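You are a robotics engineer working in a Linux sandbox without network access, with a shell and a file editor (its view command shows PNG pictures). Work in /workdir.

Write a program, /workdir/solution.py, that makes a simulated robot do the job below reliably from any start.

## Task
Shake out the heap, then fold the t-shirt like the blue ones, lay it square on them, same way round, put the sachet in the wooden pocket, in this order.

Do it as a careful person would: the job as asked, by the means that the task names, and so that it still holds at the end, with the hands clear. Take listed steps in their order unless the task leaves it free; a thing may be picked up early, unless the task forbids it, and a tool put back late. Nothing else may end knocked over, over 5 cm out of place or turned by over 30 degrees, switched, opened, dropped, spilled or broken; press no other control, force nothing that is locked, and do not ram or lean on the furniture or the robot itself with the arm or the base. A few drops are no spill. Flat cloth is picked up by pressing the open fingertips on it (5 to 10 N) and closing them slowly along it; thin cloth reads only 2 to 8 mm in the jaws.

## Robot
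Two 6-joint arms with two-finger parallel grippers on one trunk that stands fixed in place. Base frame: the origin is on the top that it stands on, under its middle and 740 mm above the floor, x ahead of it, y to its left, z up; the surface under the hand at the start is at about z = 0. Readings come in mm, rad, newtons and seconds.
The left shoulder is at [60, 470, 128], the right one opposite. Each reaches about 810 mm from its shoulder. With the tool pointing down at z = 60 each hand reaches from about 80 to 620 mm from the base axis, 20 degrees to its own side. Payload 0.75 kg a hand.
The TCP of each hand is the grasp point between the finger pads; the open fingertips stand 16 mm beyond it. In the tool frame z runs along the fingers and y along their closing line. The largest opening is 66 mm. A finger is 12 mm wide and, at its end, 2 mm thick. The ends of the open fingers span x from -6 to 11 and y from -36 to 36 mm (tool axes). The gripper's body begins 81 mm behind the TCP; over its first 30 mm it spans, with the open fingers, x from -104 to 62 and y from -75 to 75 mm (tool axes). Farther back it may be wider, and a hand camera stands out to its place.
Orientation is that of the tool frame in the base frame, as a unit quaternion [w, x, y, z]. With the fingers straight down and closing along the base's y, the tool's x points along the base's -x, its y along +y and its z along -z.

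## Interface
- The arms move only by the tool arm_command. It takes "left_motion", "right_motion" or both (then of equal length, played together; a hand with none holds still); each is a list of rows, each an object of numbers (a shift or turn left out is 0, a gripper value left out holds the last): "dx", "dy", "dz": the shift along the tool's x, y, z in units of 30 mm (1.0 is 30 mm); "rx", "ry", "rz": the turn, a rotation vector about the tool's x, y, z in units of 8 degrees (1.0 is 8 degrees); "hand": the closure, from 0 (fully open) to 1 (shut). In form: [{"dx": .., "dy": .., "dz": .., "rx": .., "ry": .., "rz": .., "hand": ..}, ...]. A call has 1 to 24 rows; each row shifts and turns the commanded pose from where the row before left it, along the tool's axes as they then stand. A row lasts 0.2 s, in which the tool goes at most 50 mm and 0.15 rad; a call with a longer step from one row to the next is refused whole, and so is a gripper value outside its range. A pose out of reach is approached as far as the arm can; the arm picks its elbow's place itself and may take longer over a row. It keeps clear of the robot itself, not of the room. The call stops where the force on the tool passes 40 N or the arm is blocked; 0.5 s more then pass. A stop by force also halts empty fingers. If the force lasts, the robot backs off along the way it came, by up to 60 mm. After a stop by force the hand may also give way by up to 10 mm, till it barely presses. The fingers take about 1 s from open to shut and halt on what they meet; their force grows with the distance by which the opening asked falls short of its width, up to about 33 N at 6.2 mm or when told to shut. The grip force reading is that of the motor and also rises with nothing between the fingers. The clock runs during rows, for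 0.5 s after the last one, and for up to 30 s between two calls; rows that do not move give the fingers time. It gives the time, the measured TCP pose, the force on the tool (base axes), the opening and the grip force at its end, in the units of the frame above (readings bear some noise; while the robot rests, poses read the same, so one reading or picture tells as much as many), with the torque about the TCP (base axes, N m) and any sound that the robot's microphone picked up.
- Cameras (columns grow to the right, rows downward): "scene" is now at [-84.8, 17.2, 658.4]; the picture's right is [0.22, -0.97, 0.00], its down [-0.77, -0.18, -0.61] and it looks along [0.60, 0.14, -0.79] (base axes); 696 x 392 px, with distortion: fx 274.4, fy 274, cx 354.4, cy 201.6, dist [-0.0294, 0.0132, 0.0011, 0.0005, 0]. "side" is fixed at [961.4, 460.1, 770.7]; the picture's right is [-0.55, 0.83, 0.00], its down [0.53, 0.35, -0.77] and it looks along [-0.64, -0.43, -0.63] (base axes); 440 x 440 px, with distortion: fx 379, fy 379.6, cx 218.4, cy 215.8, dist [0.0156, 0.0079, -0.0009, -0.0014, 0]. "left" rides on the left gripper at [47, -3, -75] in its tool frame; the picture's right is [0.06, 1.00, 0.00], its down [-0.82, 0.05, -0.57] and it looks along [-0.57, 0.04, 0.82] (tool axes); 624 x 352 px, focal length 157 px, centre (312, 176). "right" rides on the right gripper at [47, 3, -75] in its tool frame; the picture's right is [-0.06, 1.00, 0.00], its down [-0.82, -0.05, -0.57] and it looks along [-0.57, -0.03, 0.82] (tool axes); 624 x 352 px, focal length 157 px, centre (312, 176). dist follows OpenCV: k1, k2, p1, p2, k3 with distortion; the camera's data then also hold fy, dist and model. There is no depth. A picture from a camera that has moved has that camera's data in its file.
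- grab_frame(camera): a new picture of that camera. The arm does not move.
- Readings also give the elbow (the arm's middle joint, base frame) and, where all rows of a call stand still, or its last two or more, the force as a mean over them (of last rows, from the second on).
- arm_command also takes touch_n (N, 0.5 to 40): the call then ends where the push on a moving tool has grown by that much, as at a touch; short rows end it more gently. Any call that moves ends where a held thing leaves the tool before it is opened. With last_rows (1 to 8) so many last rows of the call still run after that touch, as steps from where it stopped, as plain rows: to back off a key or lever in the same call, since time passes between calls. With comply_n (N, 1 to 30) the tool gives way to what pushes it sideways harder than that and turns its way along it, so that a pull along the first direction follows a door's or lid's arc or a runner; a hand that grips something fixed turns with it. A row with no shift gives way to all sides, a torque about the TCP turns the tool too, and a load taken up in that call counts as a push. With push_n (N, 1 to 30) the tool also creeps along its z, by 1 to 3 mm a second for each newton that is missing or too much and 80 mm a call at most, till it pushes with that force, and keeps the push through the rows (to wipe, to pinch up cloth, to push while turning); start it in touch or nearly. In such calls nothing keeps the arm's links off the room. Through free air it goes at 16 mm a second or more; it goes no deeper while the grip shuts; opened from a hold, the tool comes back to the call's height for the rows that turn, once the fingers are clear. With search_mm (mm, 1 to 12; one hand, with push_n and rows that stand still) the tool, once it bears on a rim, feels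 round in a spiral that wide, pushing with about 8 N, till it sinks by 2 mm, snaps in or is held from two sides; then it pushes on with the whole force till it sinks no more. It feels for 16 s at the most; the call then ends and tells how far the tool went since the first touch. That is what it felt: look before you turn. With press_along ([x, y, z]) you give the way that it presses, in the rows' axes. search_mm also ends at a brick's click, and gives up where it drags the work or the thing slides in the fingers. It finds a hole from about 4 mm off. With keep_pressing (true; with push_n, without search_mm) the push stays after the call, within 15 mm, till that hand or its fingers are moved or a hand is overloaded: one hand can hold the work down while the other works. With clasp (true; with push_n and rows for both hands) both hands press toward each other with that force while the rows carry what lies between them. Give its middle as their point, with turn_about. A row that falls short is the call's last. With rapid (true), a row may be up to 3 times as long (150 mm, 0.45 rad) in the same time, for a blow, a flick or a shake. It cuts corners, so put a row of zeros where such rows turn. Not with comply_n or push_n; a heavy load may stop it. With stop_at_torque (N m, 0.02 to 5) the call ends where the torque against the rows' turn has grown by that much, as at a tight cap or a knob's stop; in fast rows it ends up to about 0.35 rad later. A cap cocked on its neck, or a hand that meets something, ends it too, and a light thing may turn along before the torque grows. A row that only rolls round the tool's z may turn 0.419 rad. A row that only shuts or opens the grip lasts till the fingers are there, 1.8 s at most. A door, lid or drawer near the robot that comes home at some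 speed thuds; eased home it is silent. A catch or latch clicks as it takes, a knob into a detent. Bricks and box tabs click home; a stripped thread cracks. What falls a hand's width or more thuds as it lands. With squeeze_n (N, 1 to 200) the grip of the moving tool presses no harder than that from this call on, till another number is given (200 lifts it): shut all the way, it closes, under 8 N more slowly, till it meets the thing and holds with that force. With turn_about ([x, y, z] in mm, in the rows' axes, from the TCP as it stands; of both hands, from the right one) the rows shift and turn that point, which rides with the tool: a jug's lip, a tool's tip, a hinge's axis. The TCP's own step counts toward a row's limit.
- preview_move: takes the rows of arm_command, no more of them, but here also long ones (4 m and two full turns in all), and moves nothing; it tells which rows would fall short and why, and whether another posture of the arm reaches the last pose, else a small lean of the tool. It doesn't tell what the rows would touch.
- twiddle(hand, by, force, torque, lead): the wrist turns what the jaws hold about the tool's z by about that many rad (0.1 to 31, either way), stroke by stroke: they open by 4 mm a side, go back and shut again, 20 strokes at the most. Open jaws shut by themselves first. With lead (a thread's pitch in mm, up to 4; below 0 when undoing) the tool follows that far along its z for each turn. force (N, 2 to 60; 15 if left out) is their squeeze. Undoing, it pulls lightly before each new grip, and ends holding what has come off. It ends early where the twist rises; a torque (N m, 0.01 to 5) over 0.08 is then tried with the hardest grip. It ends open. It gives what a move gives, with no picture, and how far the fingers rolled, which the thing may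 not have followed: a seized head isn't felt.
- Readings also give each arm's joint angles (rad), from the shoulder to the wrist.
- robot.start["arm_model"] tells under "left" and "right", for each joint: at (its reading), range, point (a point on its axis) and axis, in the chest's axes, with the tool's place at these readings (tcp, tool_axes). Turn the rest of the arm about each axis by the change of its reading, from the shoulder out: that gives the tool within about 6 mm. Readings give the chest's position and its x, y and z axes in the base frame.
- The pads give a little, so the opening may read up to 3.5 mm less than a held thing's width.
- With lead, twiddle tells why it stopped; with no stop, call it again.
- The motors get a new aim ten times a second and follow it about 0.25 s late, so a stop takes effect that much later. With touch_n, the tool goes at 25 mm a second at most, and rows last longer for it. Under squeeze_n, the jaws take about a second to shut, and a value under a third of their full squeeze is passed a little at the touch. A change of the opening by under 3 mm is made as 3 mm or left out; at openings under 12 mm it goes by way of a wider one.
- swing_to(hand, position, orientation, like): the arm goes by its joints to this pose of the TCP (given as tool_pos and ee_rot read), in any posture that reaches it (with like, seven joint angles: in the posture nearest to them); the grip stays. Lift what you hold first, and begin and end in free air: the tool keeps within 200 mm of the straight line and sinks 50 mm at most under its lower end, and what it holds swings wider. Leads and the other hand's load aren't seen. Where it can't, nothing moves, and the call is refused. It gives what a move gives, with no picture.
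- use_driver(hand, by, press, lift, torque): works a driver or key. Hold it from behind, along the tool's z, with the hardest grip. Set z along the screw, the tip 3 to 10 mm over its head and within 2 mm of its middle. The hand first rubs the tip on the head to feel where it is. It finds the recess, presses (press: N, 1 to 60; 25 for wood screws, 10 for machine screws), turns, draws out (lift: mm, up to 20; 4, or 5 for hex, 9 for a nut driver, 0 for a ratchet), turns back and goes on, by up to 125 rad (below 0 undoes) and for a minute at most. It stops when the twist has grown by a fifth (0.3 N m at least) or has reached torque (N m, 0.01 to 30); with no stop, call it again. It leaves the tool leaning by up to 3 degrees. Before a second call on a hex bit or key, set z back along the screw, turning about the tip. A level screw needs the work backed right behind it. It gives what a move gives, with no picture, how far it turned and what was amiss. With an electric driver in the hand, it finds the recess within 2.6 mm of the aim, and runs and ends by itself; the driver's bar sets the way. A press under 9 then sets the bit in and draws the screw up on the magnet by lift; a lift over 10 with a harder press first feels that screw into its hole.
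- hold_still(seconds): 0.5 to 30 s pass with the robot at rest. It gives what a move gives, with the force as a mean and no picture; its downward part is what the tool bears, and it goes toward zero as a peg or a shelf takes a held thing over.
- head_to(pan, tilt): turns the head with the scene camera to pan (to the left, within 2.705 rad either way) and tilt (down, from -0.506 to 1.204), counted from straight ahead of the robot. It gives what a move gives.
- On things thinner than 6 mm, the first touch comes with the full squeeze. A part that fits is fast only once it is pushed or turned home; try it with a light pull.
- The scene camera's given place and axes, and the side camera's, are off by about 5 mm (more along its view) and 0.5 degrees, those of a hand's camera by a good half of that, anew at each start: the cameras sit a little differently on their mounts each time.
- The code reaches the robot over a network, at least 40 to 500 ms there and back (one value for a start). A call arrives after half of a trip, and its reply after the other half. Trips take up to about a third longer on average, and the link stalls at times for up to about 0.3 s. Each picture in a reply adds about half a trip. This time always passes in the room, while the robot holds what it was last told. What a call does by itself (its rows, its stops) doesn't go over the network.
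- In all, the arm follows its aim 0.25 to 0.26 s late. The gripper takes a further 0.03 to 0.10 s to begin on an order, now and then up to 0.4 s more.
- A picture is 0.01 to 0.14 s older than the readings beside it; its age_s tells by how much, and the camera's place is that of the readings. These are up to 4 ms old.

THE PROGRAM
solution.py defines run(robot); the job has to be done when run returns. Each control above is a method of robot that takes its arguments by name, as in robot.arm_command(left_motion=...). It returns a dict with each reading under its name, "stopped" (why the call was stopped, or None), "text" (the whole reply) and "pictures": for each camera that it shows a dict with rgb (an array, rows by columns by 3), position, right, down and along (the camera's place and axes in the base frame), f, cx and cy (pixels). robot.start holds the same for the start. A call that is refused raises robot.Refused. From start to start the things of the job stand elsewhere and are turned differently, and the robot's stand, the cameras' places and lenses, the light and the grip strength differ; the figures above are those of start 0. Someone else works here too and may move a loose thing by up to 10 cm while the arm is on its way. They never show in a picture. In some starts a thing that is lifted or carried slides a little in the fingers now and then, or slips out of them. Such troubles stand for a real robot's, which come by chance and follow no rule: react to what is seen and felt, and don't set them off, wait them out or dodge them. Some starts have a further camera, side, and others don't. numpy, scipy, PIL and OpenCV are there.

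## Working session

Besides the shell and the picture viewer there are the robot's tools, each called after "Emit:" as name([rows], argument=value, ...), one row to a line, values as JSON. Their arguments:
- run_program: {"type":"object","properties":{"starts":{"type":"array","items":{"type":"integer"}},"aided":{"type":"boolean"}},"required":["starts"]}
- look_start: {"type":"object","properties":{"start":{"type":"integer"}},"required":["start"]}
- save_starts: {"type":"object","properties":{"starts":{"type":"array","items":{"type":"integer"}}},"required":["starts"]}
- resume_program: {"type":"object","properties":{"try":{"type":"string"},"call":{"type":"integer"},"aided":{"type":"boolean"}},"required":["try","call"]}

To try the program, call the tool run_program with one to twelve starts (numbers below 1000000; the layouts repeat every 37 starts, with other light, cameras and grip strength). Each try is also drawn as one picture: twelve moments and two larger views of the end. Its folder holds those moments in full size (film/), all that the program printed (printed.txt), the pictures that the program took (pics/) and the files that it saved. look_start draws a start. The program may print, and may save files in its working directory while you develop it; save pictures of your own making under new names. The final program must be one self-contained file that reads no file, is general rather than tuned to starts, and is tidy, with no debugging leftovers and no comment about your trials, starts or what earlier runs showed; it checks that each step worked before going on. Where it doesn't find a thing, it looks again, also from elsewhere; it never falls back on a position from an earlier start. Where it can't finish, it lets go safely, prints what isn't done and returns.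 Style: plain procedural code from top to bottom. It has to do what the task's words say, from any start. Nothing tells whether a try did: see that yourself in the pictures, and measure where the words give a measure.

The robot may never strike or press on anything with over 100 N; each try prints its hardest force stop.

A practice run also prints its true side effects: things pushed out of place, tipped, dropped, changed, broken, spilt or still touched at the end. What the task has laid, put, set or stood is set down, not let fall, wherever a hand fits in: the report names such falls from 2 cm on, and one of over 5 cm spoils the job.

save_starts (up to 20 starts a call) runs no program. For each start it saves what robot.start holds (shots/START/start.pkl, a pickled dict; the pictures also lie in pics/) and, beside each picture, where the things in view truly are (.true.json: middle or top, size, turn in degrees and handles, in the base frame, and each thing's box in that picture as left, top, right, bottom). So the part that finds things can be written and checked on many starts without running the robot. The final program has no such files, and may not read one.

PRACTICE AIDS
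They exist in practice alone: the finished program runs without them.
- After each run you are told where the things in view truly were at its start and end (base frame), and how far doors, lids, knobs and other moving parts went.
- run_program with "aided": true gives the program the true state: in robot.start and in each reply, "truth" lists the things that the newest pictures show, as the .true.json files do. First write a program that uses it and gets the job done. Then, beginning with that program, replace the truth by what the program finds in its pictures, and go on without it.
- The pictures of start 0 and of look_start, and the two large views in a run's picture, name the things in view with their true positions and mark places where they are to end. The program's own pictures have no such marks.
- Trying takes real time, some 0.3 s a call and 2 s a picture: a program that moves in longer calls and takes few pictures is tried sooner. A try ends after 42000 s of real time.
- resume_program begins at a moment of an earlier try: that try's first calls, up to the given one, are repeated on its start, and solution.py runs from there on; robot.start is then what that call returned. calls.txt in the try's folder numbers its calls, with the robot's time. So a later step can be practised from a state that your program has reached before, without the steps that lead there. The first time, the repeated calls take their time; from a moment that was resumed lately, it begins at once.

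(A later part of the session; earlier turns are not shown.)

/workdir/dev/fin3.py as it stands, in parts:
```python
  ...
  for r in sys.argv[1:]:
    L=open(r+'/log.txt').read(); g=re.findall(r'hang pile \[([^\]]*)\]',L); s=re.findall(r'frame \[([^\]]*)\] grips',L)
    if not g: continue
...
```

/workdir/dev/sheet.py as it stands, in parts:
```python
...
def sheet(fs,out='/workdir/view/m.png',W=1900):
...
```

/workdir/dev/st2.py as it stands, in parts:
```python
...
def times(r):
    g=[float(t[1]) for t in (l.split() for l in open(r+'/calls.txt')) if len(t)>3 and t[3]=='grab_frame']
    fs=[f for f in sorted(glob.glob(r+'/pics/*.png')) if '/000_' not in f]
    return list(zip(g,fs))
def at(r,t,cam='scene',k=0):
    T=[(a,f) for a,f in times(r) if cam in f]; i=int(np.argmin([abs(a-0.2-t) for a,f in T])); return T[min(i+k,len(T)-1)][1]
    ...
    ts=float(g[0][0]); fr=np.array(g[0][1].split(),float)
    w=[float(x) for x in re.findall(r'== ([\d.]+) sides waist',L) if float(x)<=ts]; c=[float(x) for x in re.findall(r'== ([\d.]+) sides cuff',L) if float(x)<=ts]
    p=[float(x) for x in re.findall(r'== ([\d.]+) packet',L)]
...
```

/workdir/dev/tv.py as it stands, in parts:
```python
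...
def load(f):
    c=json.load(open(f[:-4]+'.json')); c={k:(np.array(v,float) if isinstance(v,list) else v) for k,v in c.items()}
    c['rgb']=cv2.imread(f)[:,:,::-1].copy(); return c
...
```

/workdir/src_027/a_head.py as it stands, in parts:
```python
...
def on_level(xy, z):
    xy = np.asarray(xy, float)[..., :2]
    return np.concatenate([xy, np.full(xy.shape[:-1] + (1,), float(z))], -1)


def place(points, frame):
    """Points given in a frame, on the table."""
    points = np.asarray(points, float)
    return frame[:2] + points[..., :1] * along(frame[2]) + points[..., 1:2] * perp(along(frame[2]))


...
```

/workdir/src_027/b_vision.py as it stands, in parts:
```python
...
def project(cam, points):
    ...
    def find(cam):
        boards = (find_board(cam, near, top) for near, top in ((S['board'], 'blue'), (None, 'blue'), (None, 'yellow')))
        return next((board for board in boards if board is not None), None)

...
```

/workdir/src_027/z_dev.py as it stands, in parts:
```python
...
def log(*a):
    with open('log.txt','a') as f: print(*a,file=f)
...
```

View /workdir/view/m.png

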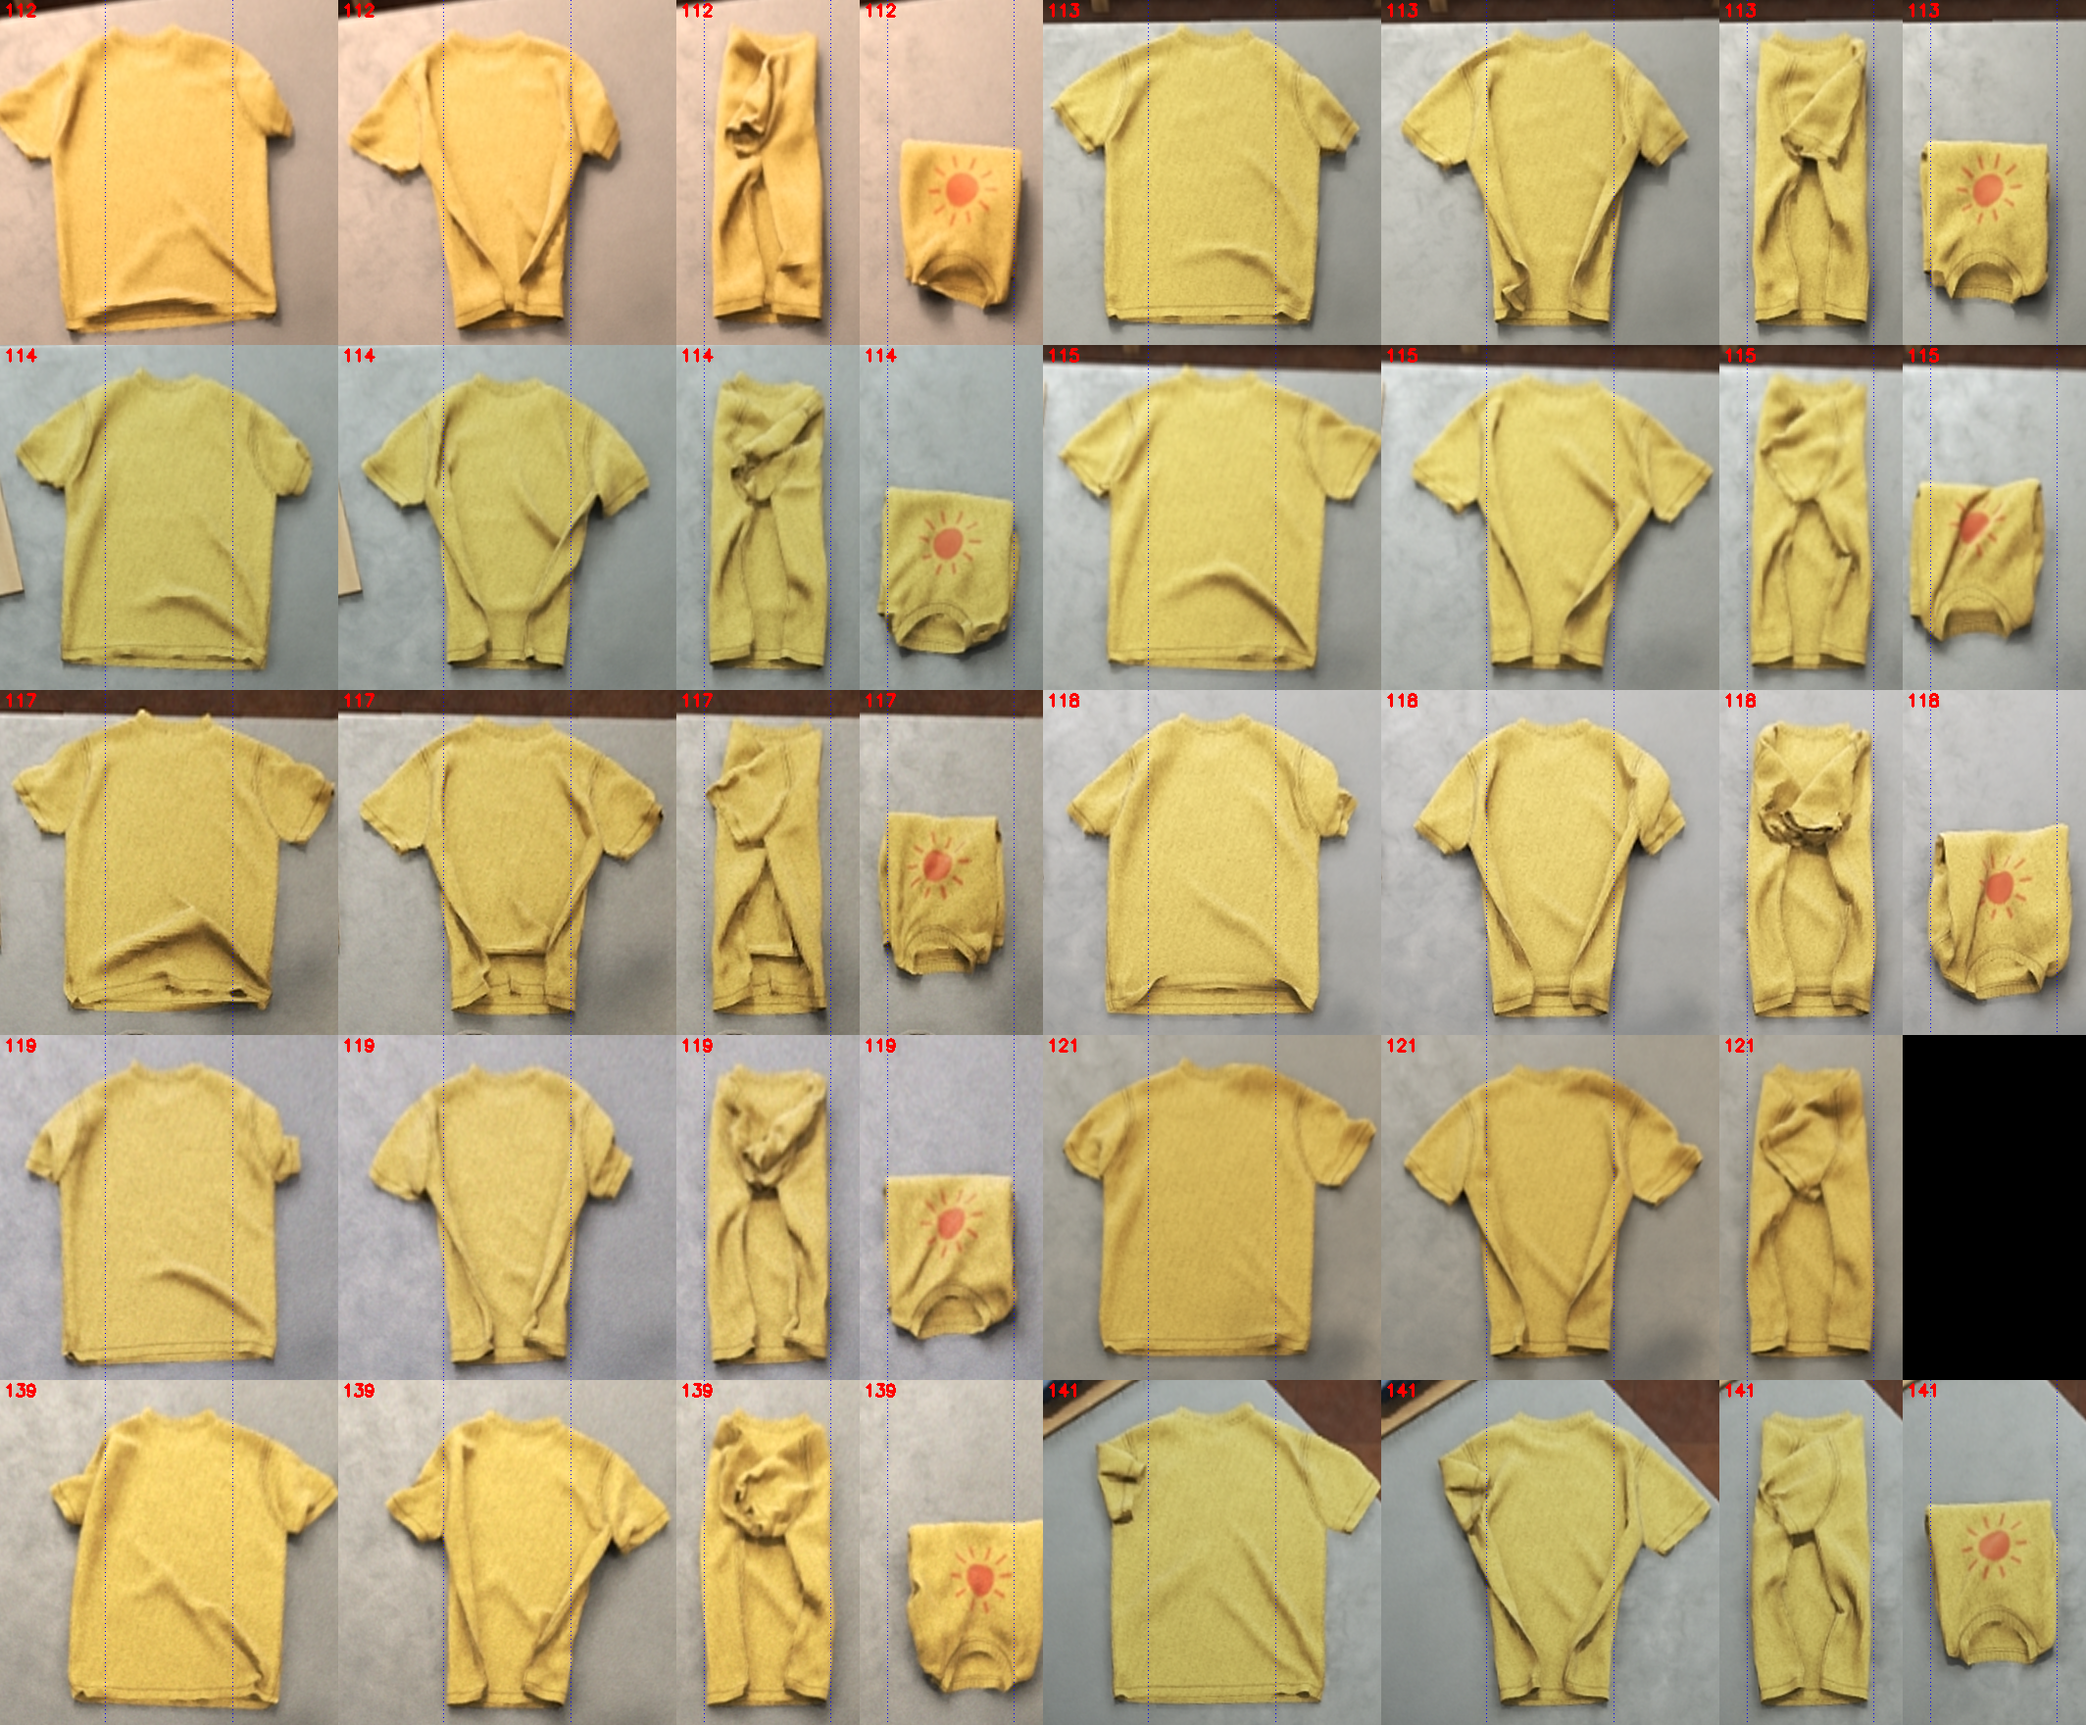

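```bash
cd /workdir/runs; cat > ../dev/hg.py <<'E'
"""hg.py runs..: the side pictures from mid-carry to the pile"""
import sys; sys.path.insert(0,'/workdir/dev')
from sheet import *
from st2 import times
import re
fs=[]
for r in sys.argv[1:]:
    L=open(r+'/log.txt').read(); g=re.findall(r'== ([\d.]+) strip',L)
    if not g: continue
    fs+=[f for t,f in times(r) if 'side' in f and t>float(g[-1])][:int(os.environ.get('N',7))]+[None]
sheet(fs,W=2100)
E
H=290 python3 ../dev/hg.py 027_start{113,114,117,118,119}
```

```text
(no output)
```

View /workdir/view/m.png

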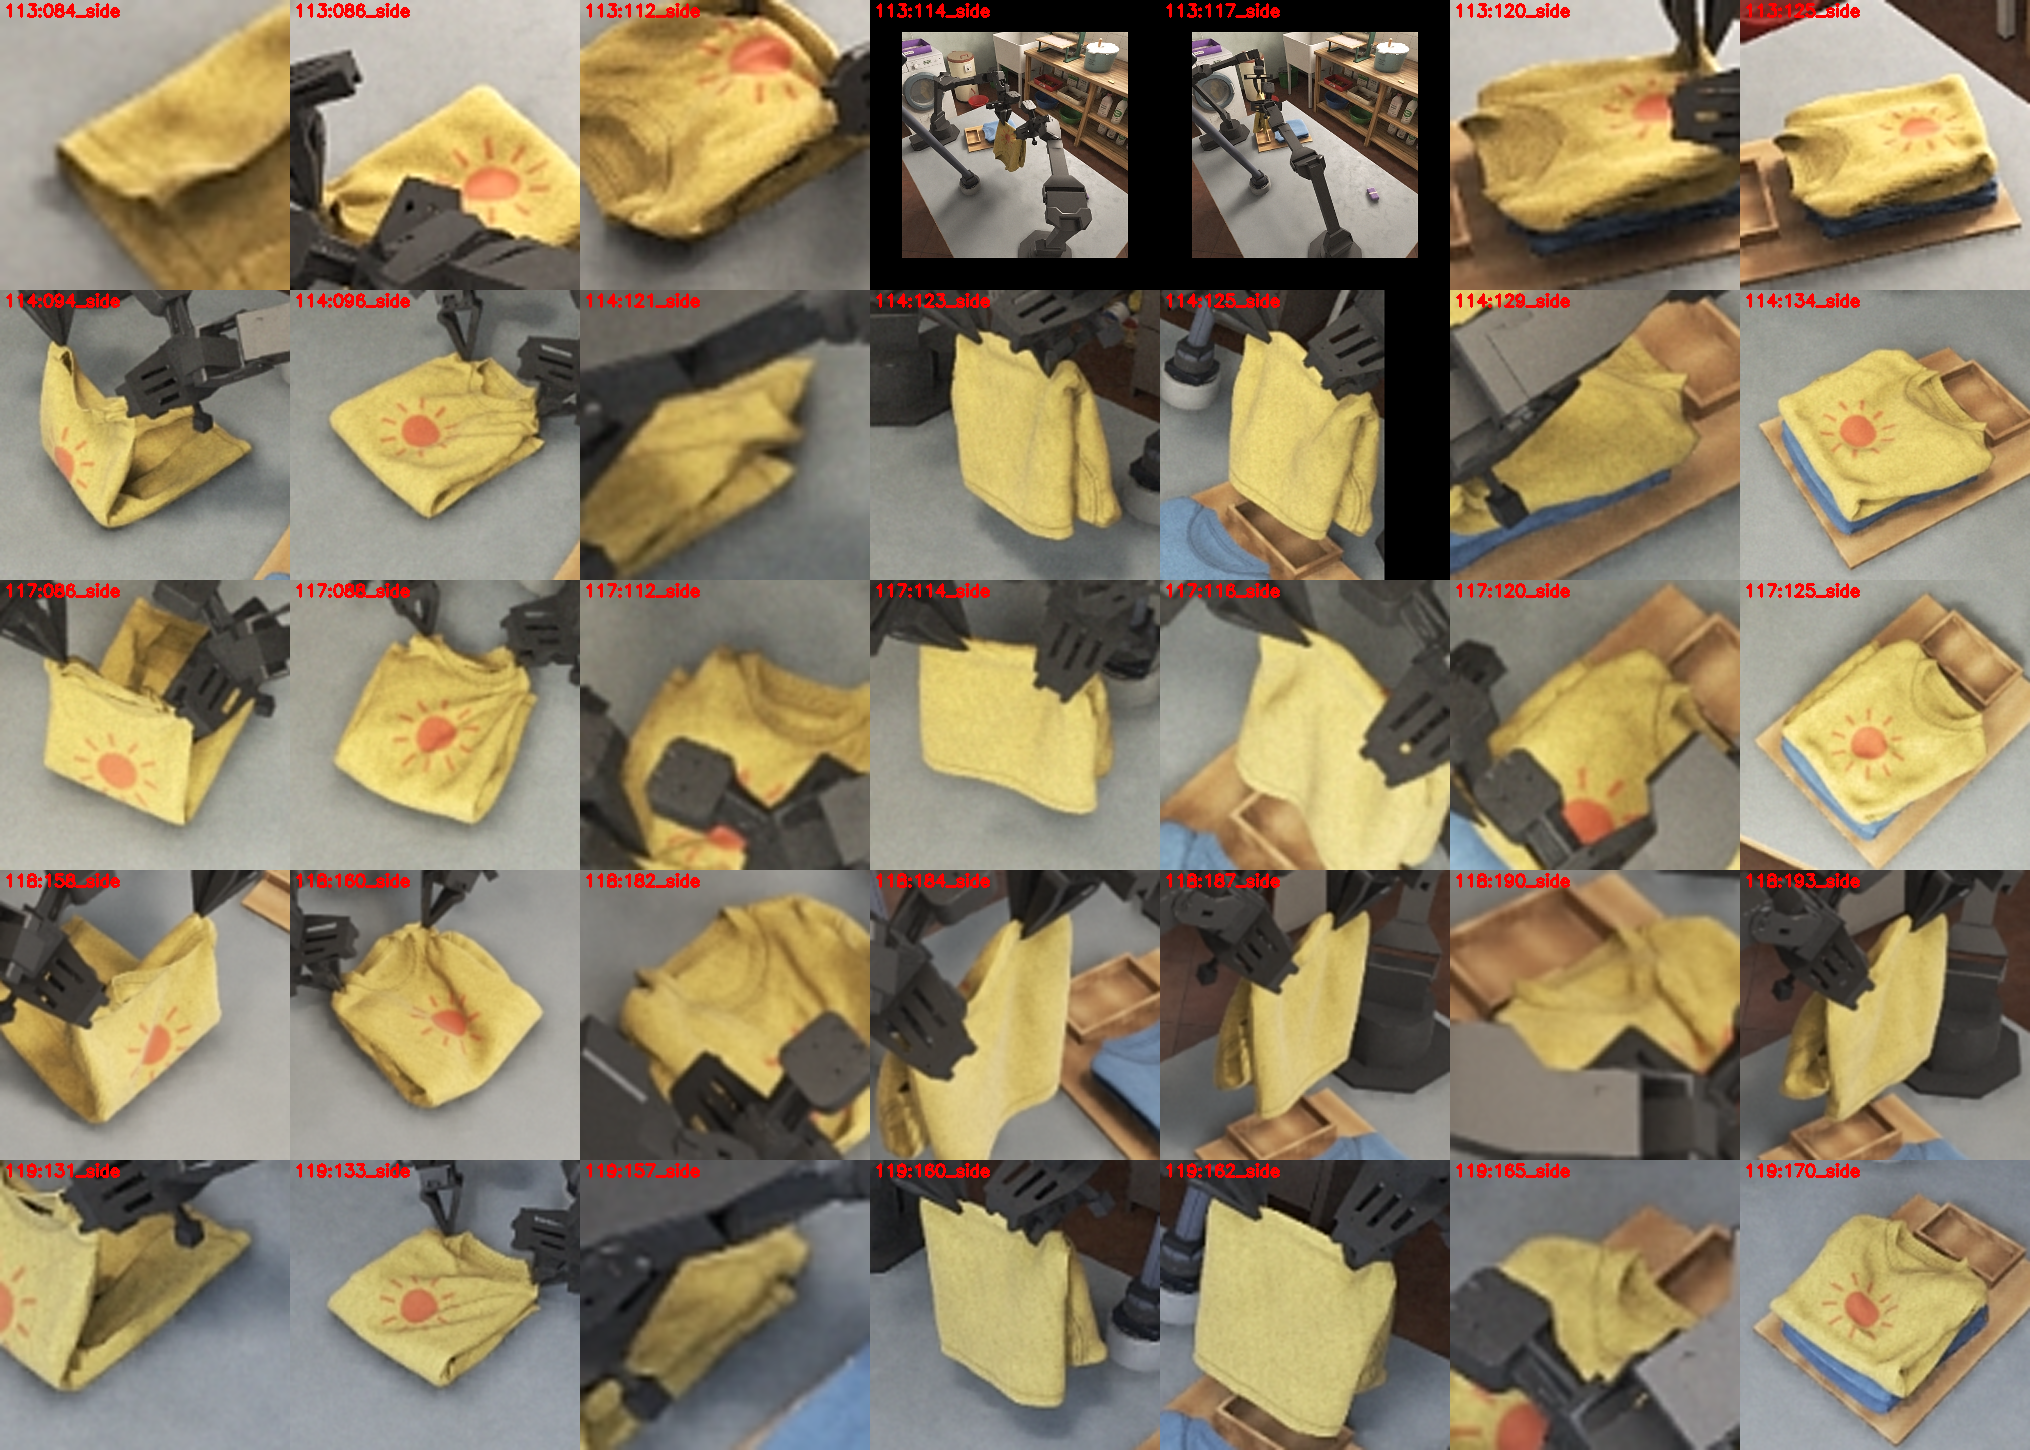

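```bash
cd /workdir/runs; K=strip,mid,packet S=1.25 W=2000 python3 ../dev/st2.py 027_start{112,113,114,115,117,118,119,139,141}; grep -H "hem now" 027_*/log.txt
```

```text
027_start112/log.txt:   hem now [-148.  -12.]
027_start113/log.txt:   hem now [-140.   15.]
027_start114/log.txt:   hem now [-143.   16.]
027_start115/log.txt:   hem now [-140.   30.]
027_start117/log.txt:   hem now [-110.   15.]
027_start118/log.txt:   hem now [-132.  -11.]
027_start119/log.txt:   hem now [-137.    5.]
027_start139/log.txt:   hem now [-138.  -33.]
027_start141/log.txt:   hem now [-118.   -2.]
```

View /workdir/view/m.png

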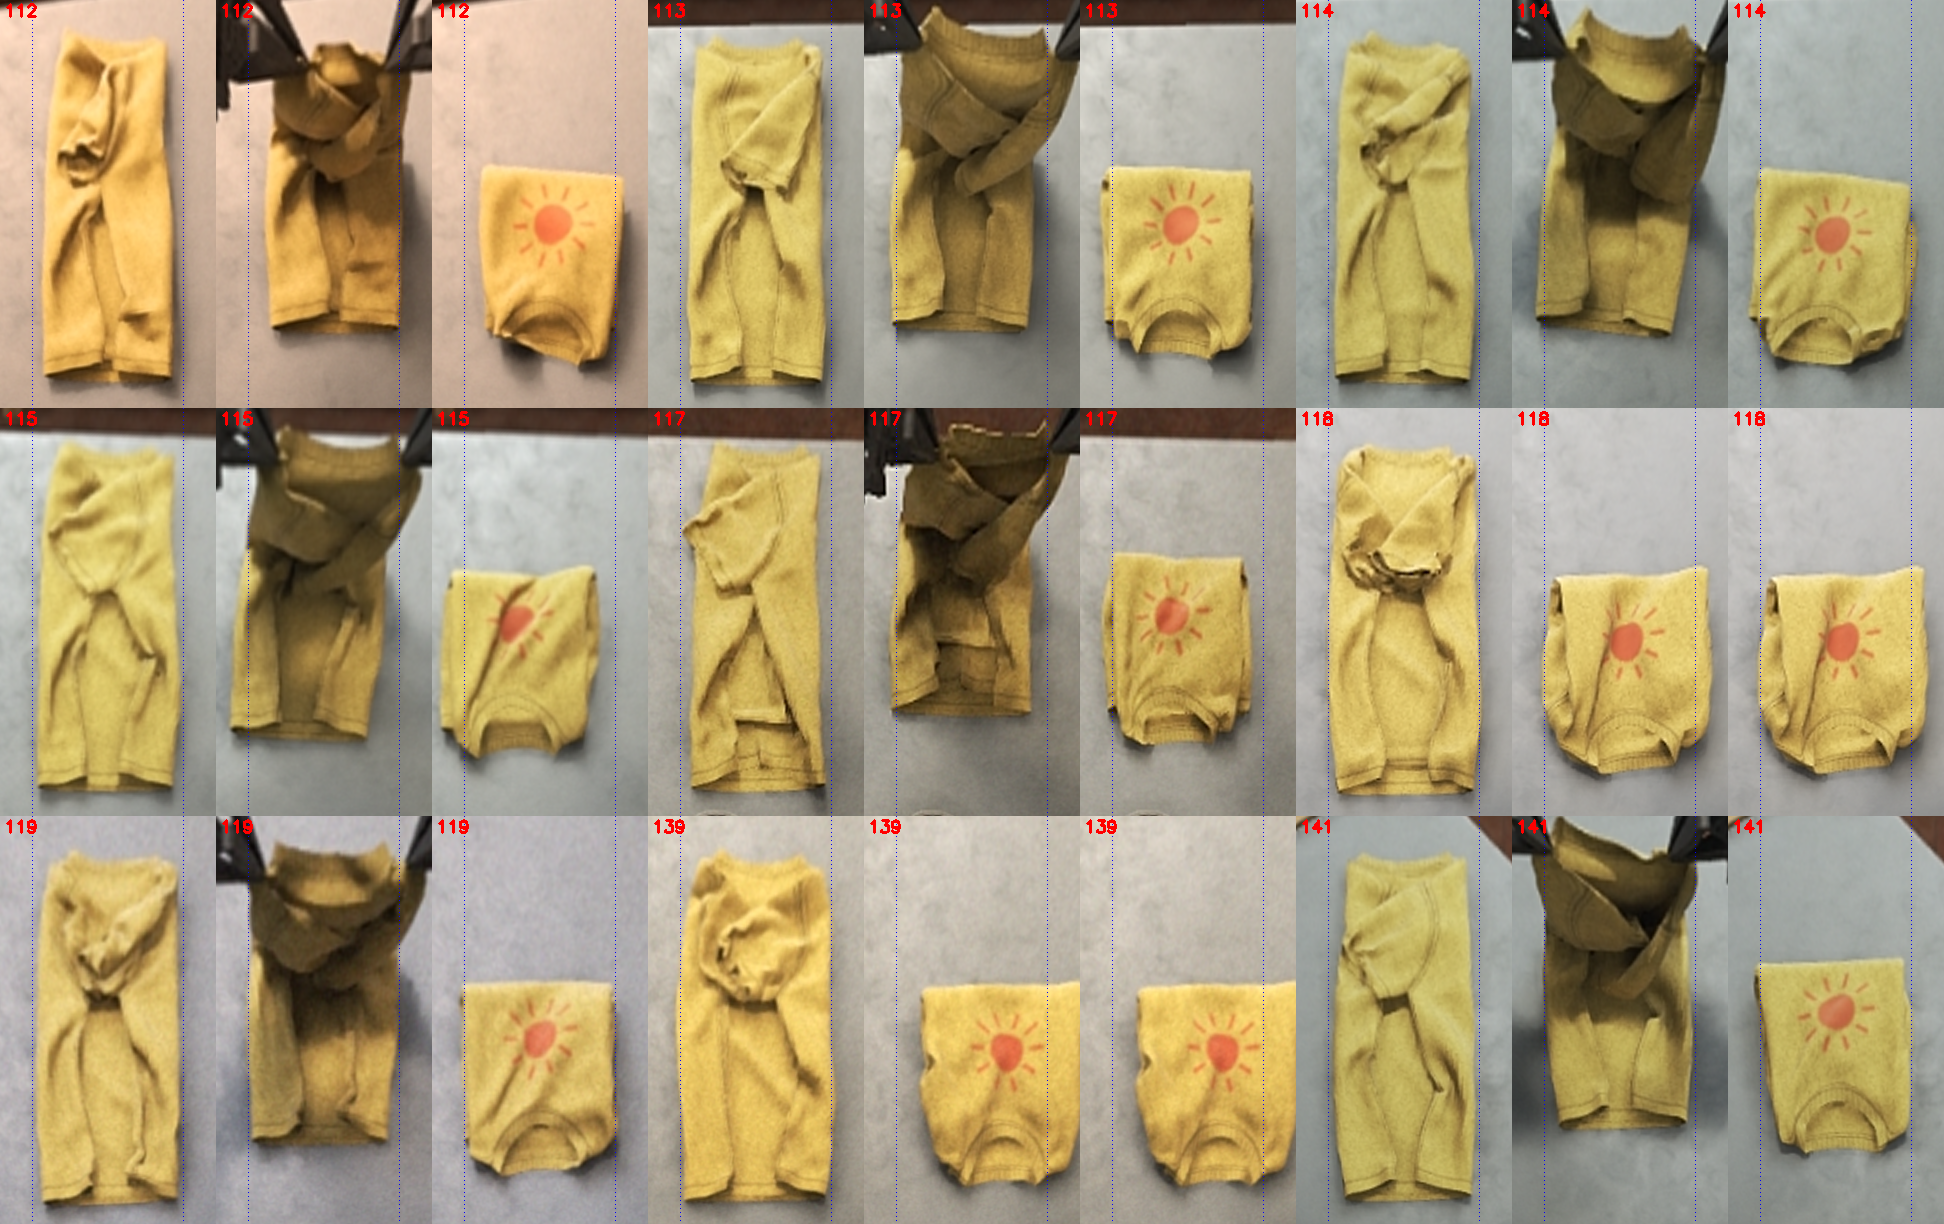

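```bash
cd /workdir; grep -nE "^def " dev/task3.py dev/job3.py; sed -n '/^def fold_and_lay\|^def flip\|^def lay_on_pile\|^def fold_half\|^def fold_onto/,/^def /p' dev/task3.py | head -90
```

```text
dev/task3.py:1:def leaning(h,R,x,tilt): return tipped(R,x[2]-90*SIDE[h],tilt)
dev/task3.py:2:def choose_place(cam,rim,x_best,xs):
dev/task3.py:12:def spread_heap(cam,shirt):
dev/task3.py:34:def lay_from_hem(cam,shirt,a,b):
dev/task3.py:48:def turn_over(h,x,u,L,line,R,top):
dev/task3.py:59:def fold_sides(shirt,x,U,bite,line,tops,hands=HANDS):
dev/task3.py:67:def fold_corners(shirt,x):
dev/task3.py:70:def fold_sleeves(shirt,x):
dev/task3.py:75:def fold_hem(shirt,x):
dev/task3.py:95:def board_rim(n=8):
dev/task3.py:98:def work_pose(board,packet):
dev/task3.py:112:def board_truth():
dev/task3.py:115:def slide_board(board,goal):
dev/task3.py:137:def on_pile(cam,pile):
dev/task3.py:142:def lay_on_pile(cam,x,pile):
dev/task3.py:172:def take_sachet(h,x,level):
dev/task3.py:184:def set_down(h,p,R,level):
dev/task3.py:189:def put_in_pocket(board):
dev/task3.py:199:def stow_sachet(board):
dev/job3.py:2:def job(robot):
def lay_on_pile(cam,x,pile):
    shirt=find_shirt(cam,S['table'],14)
    P=to_frame(outline(shirt),x); top=P[np.abs(P[:,1])<80,0].max(); G={}; side=V.get('g6','fold')=='side'
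    u0=np.median(np.sort(P[np.abs(P[:,1])<50,0])[:20])
    for h in HANDS:
        Q=rim(shirt,x,h); v=width_at(Q,u0+28); u=Q[np.abs(Q[:,1]-v+22)<6,0].min()
        if side:
            G[h]=hold(h,spot(x,h,u+V.get('in6',18),v),outward(x,h),V.get('b6',20),follow=0.45); G[h]['R']=leaning(h,G[h]['R'],x,12)
        else: G[h]=hold(h,spot(x,h,u,v-V.get('in6',18)),-along(x[2]),V.get('b6',26),tilt=12 if h=='left' else 36)
        log('packet',h,'length',round(top-u),'half',round(v))
    if not pinch(shirt,G,5.,12.,12.): return False
    bias=dict(S['bias']); start={h:aim(h)[0][:2] for h in HANDS}; half=np.linalg.norm(start['left']-start['right'])/2+V.get('t6',2)
    inset=V.get('in6',18) if side else 10; hang=top-u0-inset; end=min(top-u0,229)/2-inset+V.get('e6',0); pace=V.get('p6',30)
    R={h:ex(A(0,0,np.radians(pile[2]-x[2])))@G[h]['R'] for h in HANDS}
    def both(*points):
        return {h:[way(h,place(A(u,SIDE[h]*half+v),pile)+bias[h],PILE_TOP+z,R[h],None,speed) for u,v,z,speed in points] for h in HANDS}
    rise={h:[way(h,start[h]+8*along(x[2]),45,G[h]['R']),way(h,start[h]+V.get('up',60)*along(x[2]),hang+25,G[h]['R']),way(h,start[h]+V.get('up',60)*along(x[2]),PILE_TOP+hang+30,G[h]['R'])] for h in HANDS}
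    if not go(step=35,**rise): return False
    snap('side'); near=far=0.; back=end-hang
    for attempt in range(3):
        if not go(**both((back-40,near,hang+25,35),(back-34,near,hang-16,pace),(back+15,near,hang-24,pace),(back+0.5*hang,(near+far)/2,0.5*hang+4,pace),(end-35,far,45,pace),(end-8,far,22,15))): return False
        show('laid'); m=on_pile(snap('scene'),pile); log('   on pile',{k:round(v,1) for k,v in m.items()}); tr()
        if attempt==0: snap('side')
        late=m['collar']+min(top-u0,229)/2; far-=np.clip(m['far_v'],-25,25)
        if attempt==2 or(abs(m['near_v'])<8 and late<7): break
        if not go(**both((end-45,far,50,pace),(back+0.5*hang,near,0.5*hang+15,35),(back,near,hang+25,35))): return False
        near-=np.clip(m['near_v'],-30,30)
        if late>0: end-=late+2; back=end-hang
    if not go(**both((end-8-np.clip(late,-25,0),far,V.get('z6',9),12))): return False
    show('set'); let_go(HANDS,V.get('r6',30),{h:(outward(pile,h)*10 if side else along(pile[2])*V.get('sw6',14)) for h in HANDS}); return True
def take_sachet(h,x,level):
```

```bash
cd /workdir/runs; cat > ../dev/slv.py <<'E'
"""slv.py runs..: both sleeves after the waist fold, zoomed, with the pinched point and its assumed flat place"""
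import sys,re; sys.path.insert(0,'/workdir/dev')
from st2 import *
ims=[]; s=0.6
for r in sys.argv[1:]:
    L=open(r+'/log.txt').read(); k=L.find('sides cuff')
    if k<0: continue
    t=float(re.findall(r'== ([\d.]+) sides cuff',L)[0]); fr=np.array(re.findall(r'   frame \[([^\]]*)\]',L[:k])[-1].split(),float); cam=load(at(r,t))
    for h,sg in(('left',1),('right',-1)):
        uu,vv=np.meshgrid(np.arange(420,210,-s),np.arange(100,260,s),indexing='ij')
        im=cv2.remap(cam['rgb'],m.project(cam,m.on_level(m.place(np.stack([uu,vv*sg],-1),fr),6)),None,cv2.INTER_CUBIC)[:,:,::-1].copy()
        g=re.findall(r'fold %s \[([^\]]*)\] \[([^\]]*)\]'%h,L[k:])
        if g:
            for p,col in zip(g[0],((0,0,255),(255,0,0))):
                u,v=np.array(p.split(),float); cv2.circle(im,(int((v-100)/s),int((420-u)/s)),4,col,-1)
        cv2.putText(im,r.split('start')[-1]+h[0],(4,16),0,0.55,(0,0,255),2); ims.append(im)
while len(ims)%8: ims.append(ims[0]*0)
cv2.imwrite('/workdir/view/m.png',np.vstack([np.hstack(ims[i:i+8]) for i in range(0,len(ims),8)]))
E
python3 ../dev/slv.py 027_start{112,113,114,115,116,117,118,119,121,139,141}
```

```text
(no output)
```

View /workdir/view/m.png

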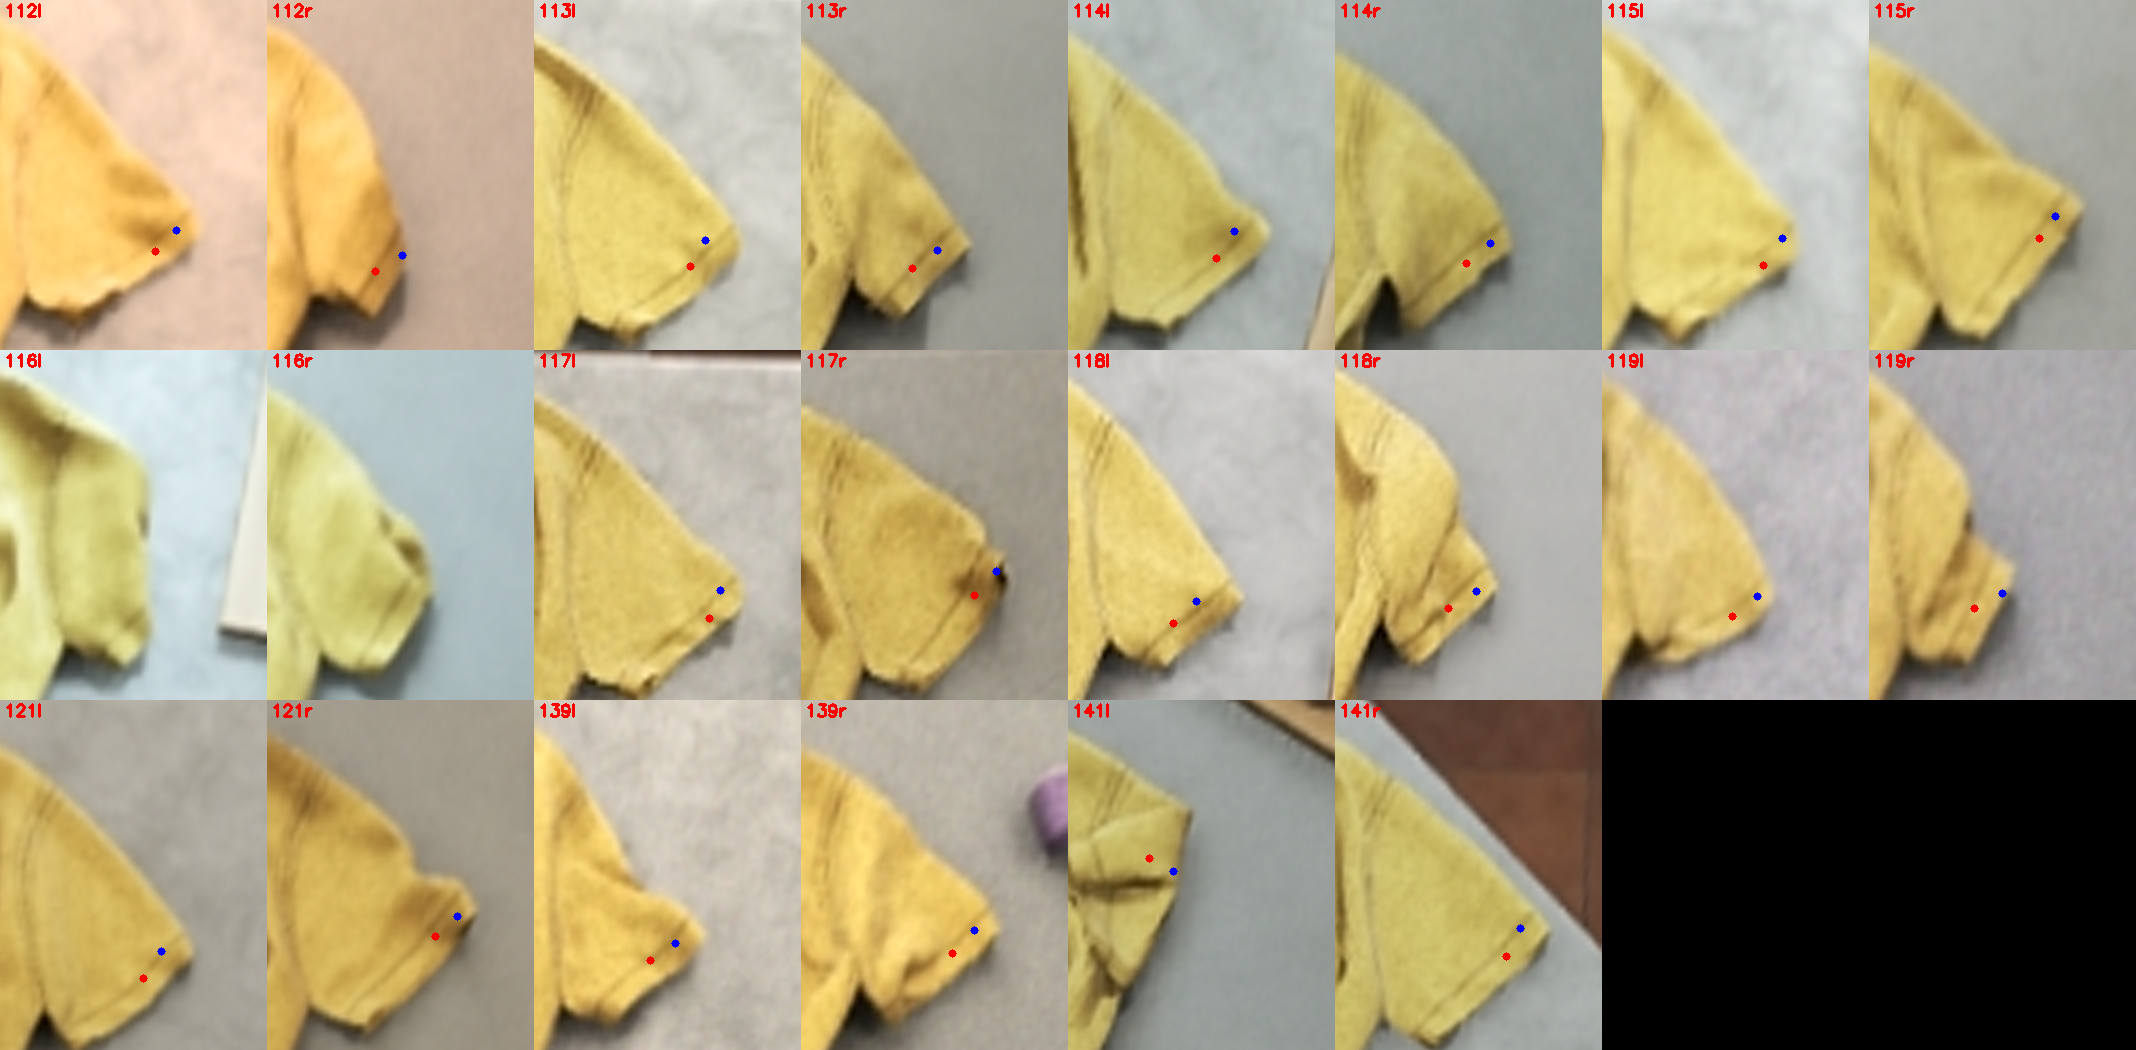

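```bash
cd /workdir/runs; awk '/== 149.7 strip/{p=1} p{print} /== 180.2 packet/{exit}' 027_start139/log.txt | grep -v truth | cut -c1-170; python3 - <<'E'
import sys; sys.path.insert(0,'/workdir/dev')
from st2 import times
from sheet import *
import sheet as sh
sh.H=300
fs=[f for t,f in times('027_start139') if 149<t<228 and 'side' not in f and 'right' not in f and 'scene' not in f]
print(fs); sheet(fs,W=2100)
E
```

```text
== 149.7 strip [324.6 -41.2   6.8] [-211.  227.] [(20, 91, 90), (60, 91, 94), (100, 93, 97), (140, 96, 99), (180, 99, 95), (220, 100, 93), (260, 98, 92), (300, 94, 93), (
   corner left 216 81
   corner right 209 89
   match left [-8.  8.] miss 0.032
   edge left -5.0
   edge left 0.0
   match right [10.  4.] miss 0.025
   edge right 0.0
   edge right 5.0
   lag {'left': array([3.5, 0.3, 6.6]), 'right': array([-2.2, -7.2, -6.9])} F {'left': np.float64(2.5), 'right': np.float64(0.7)}
[down] t=154.6
    l tip=[506.1  61.3   3. ] err=[3.8 0.7 8.4] F=[-0.8, 2.8, 12.4] w=38.7 g=0.1
    r tip=[542.8 -99.    8.7] err=[ 1.2 -8.2  1.6] F=[-9.2, -7.6, 7.4] w=39.0 g=0.0
[pinch] t=156.6
    l tip=[498.1  53.8  -1. ] err=[11.2  9.6  6.8] F=[0.7, 7.5, 5.9] w=0.0 g=26.0
    r tip=[536.9 -86.1   9.6] err=[13.8 -7.4  9.5] F=[9.3, 1.8, 12.9] w=2.9 g=32.8
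   MISSED ['left']
   match left [-10.   6.] miss 0.043
   edge left -6.0
   edge left 11.0
   lag {'left': array([-3.6,  3.2,  1.7])} F {'left': np.float64(0.6)}
[down] t=162.0
    l tip=[513.9  56.    1.9] err=[-2.2  2.7  2.9] F=[-6.7, 6.2, 2.0] w=39.0 g=0.0
[down] t=163.0
    l tip=[516.9  53.3   2. ] err=[ 0.8 -0.1 17.4] F=[-11.8, 9.6, 14.4] w=38.7 g=0.1
[pinch] t=165.0
    l tip=[510.5  39.8   2. ] err=[ 9.5  2.5 17.7] F=[-2.0, 5.4, 8.1] w=0.0 g=25.8
   MISSED ['left']
   match left [-14.   4.] miss 0.037
   edge left -2.0
   edge left 12.0
   lag {'left': array([-0.9,  2.6,  1.5])} F {'left': np.float64(1.6)}
[down] t=170.2
    l tip=[513.8  57.1   8.8] err=[3.2 0.4 6.9] F=[0.9, -0.7, 1.1] w=49.0 g=0.1
[down] t=171.2
    l tip=[515.3  56.    4.7] err=[ 4.7 -0.8 17. ] F=[-2.4, 3.1, 11.2] w=48.8 g=0.0
[pinch] t=173.2
    l tip=[514.8  52.9  -2.2] err=[21.9 15.  15.1] F=[4.1, 8.9, 15.5] w=0.0 g=24.6
   MISSED ['left']
   MISHAP RuntimeError: the fingers get no hold of the t-shirt
[mishap] t=175.0
    l tip=[488.5  31.3   4.5] err=[-4.4 -6.5 -2.3] F=[3.1, -7.4, 4.0] w=47.7 g=0.0
    r tip=[534.4 -84.9   9.6] err=[11.3 -6.2  9.5] F=[3.2, -1.1, 11.5] w=2.9 g=32.8
== 180.2 packet [431. 407.] [-204.  229.]
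['027_start139/pics/116_left.png', '027_start139/pics/124_left.png', '027_start139/pics/132_left.png', '027_start139/pics/143_left.png', '027_start139/pics/152_left.png', '027_start139/pics/158_left.png', '027_start139/pics/170_left.png', '027_start139/pics/178_left.png']
```

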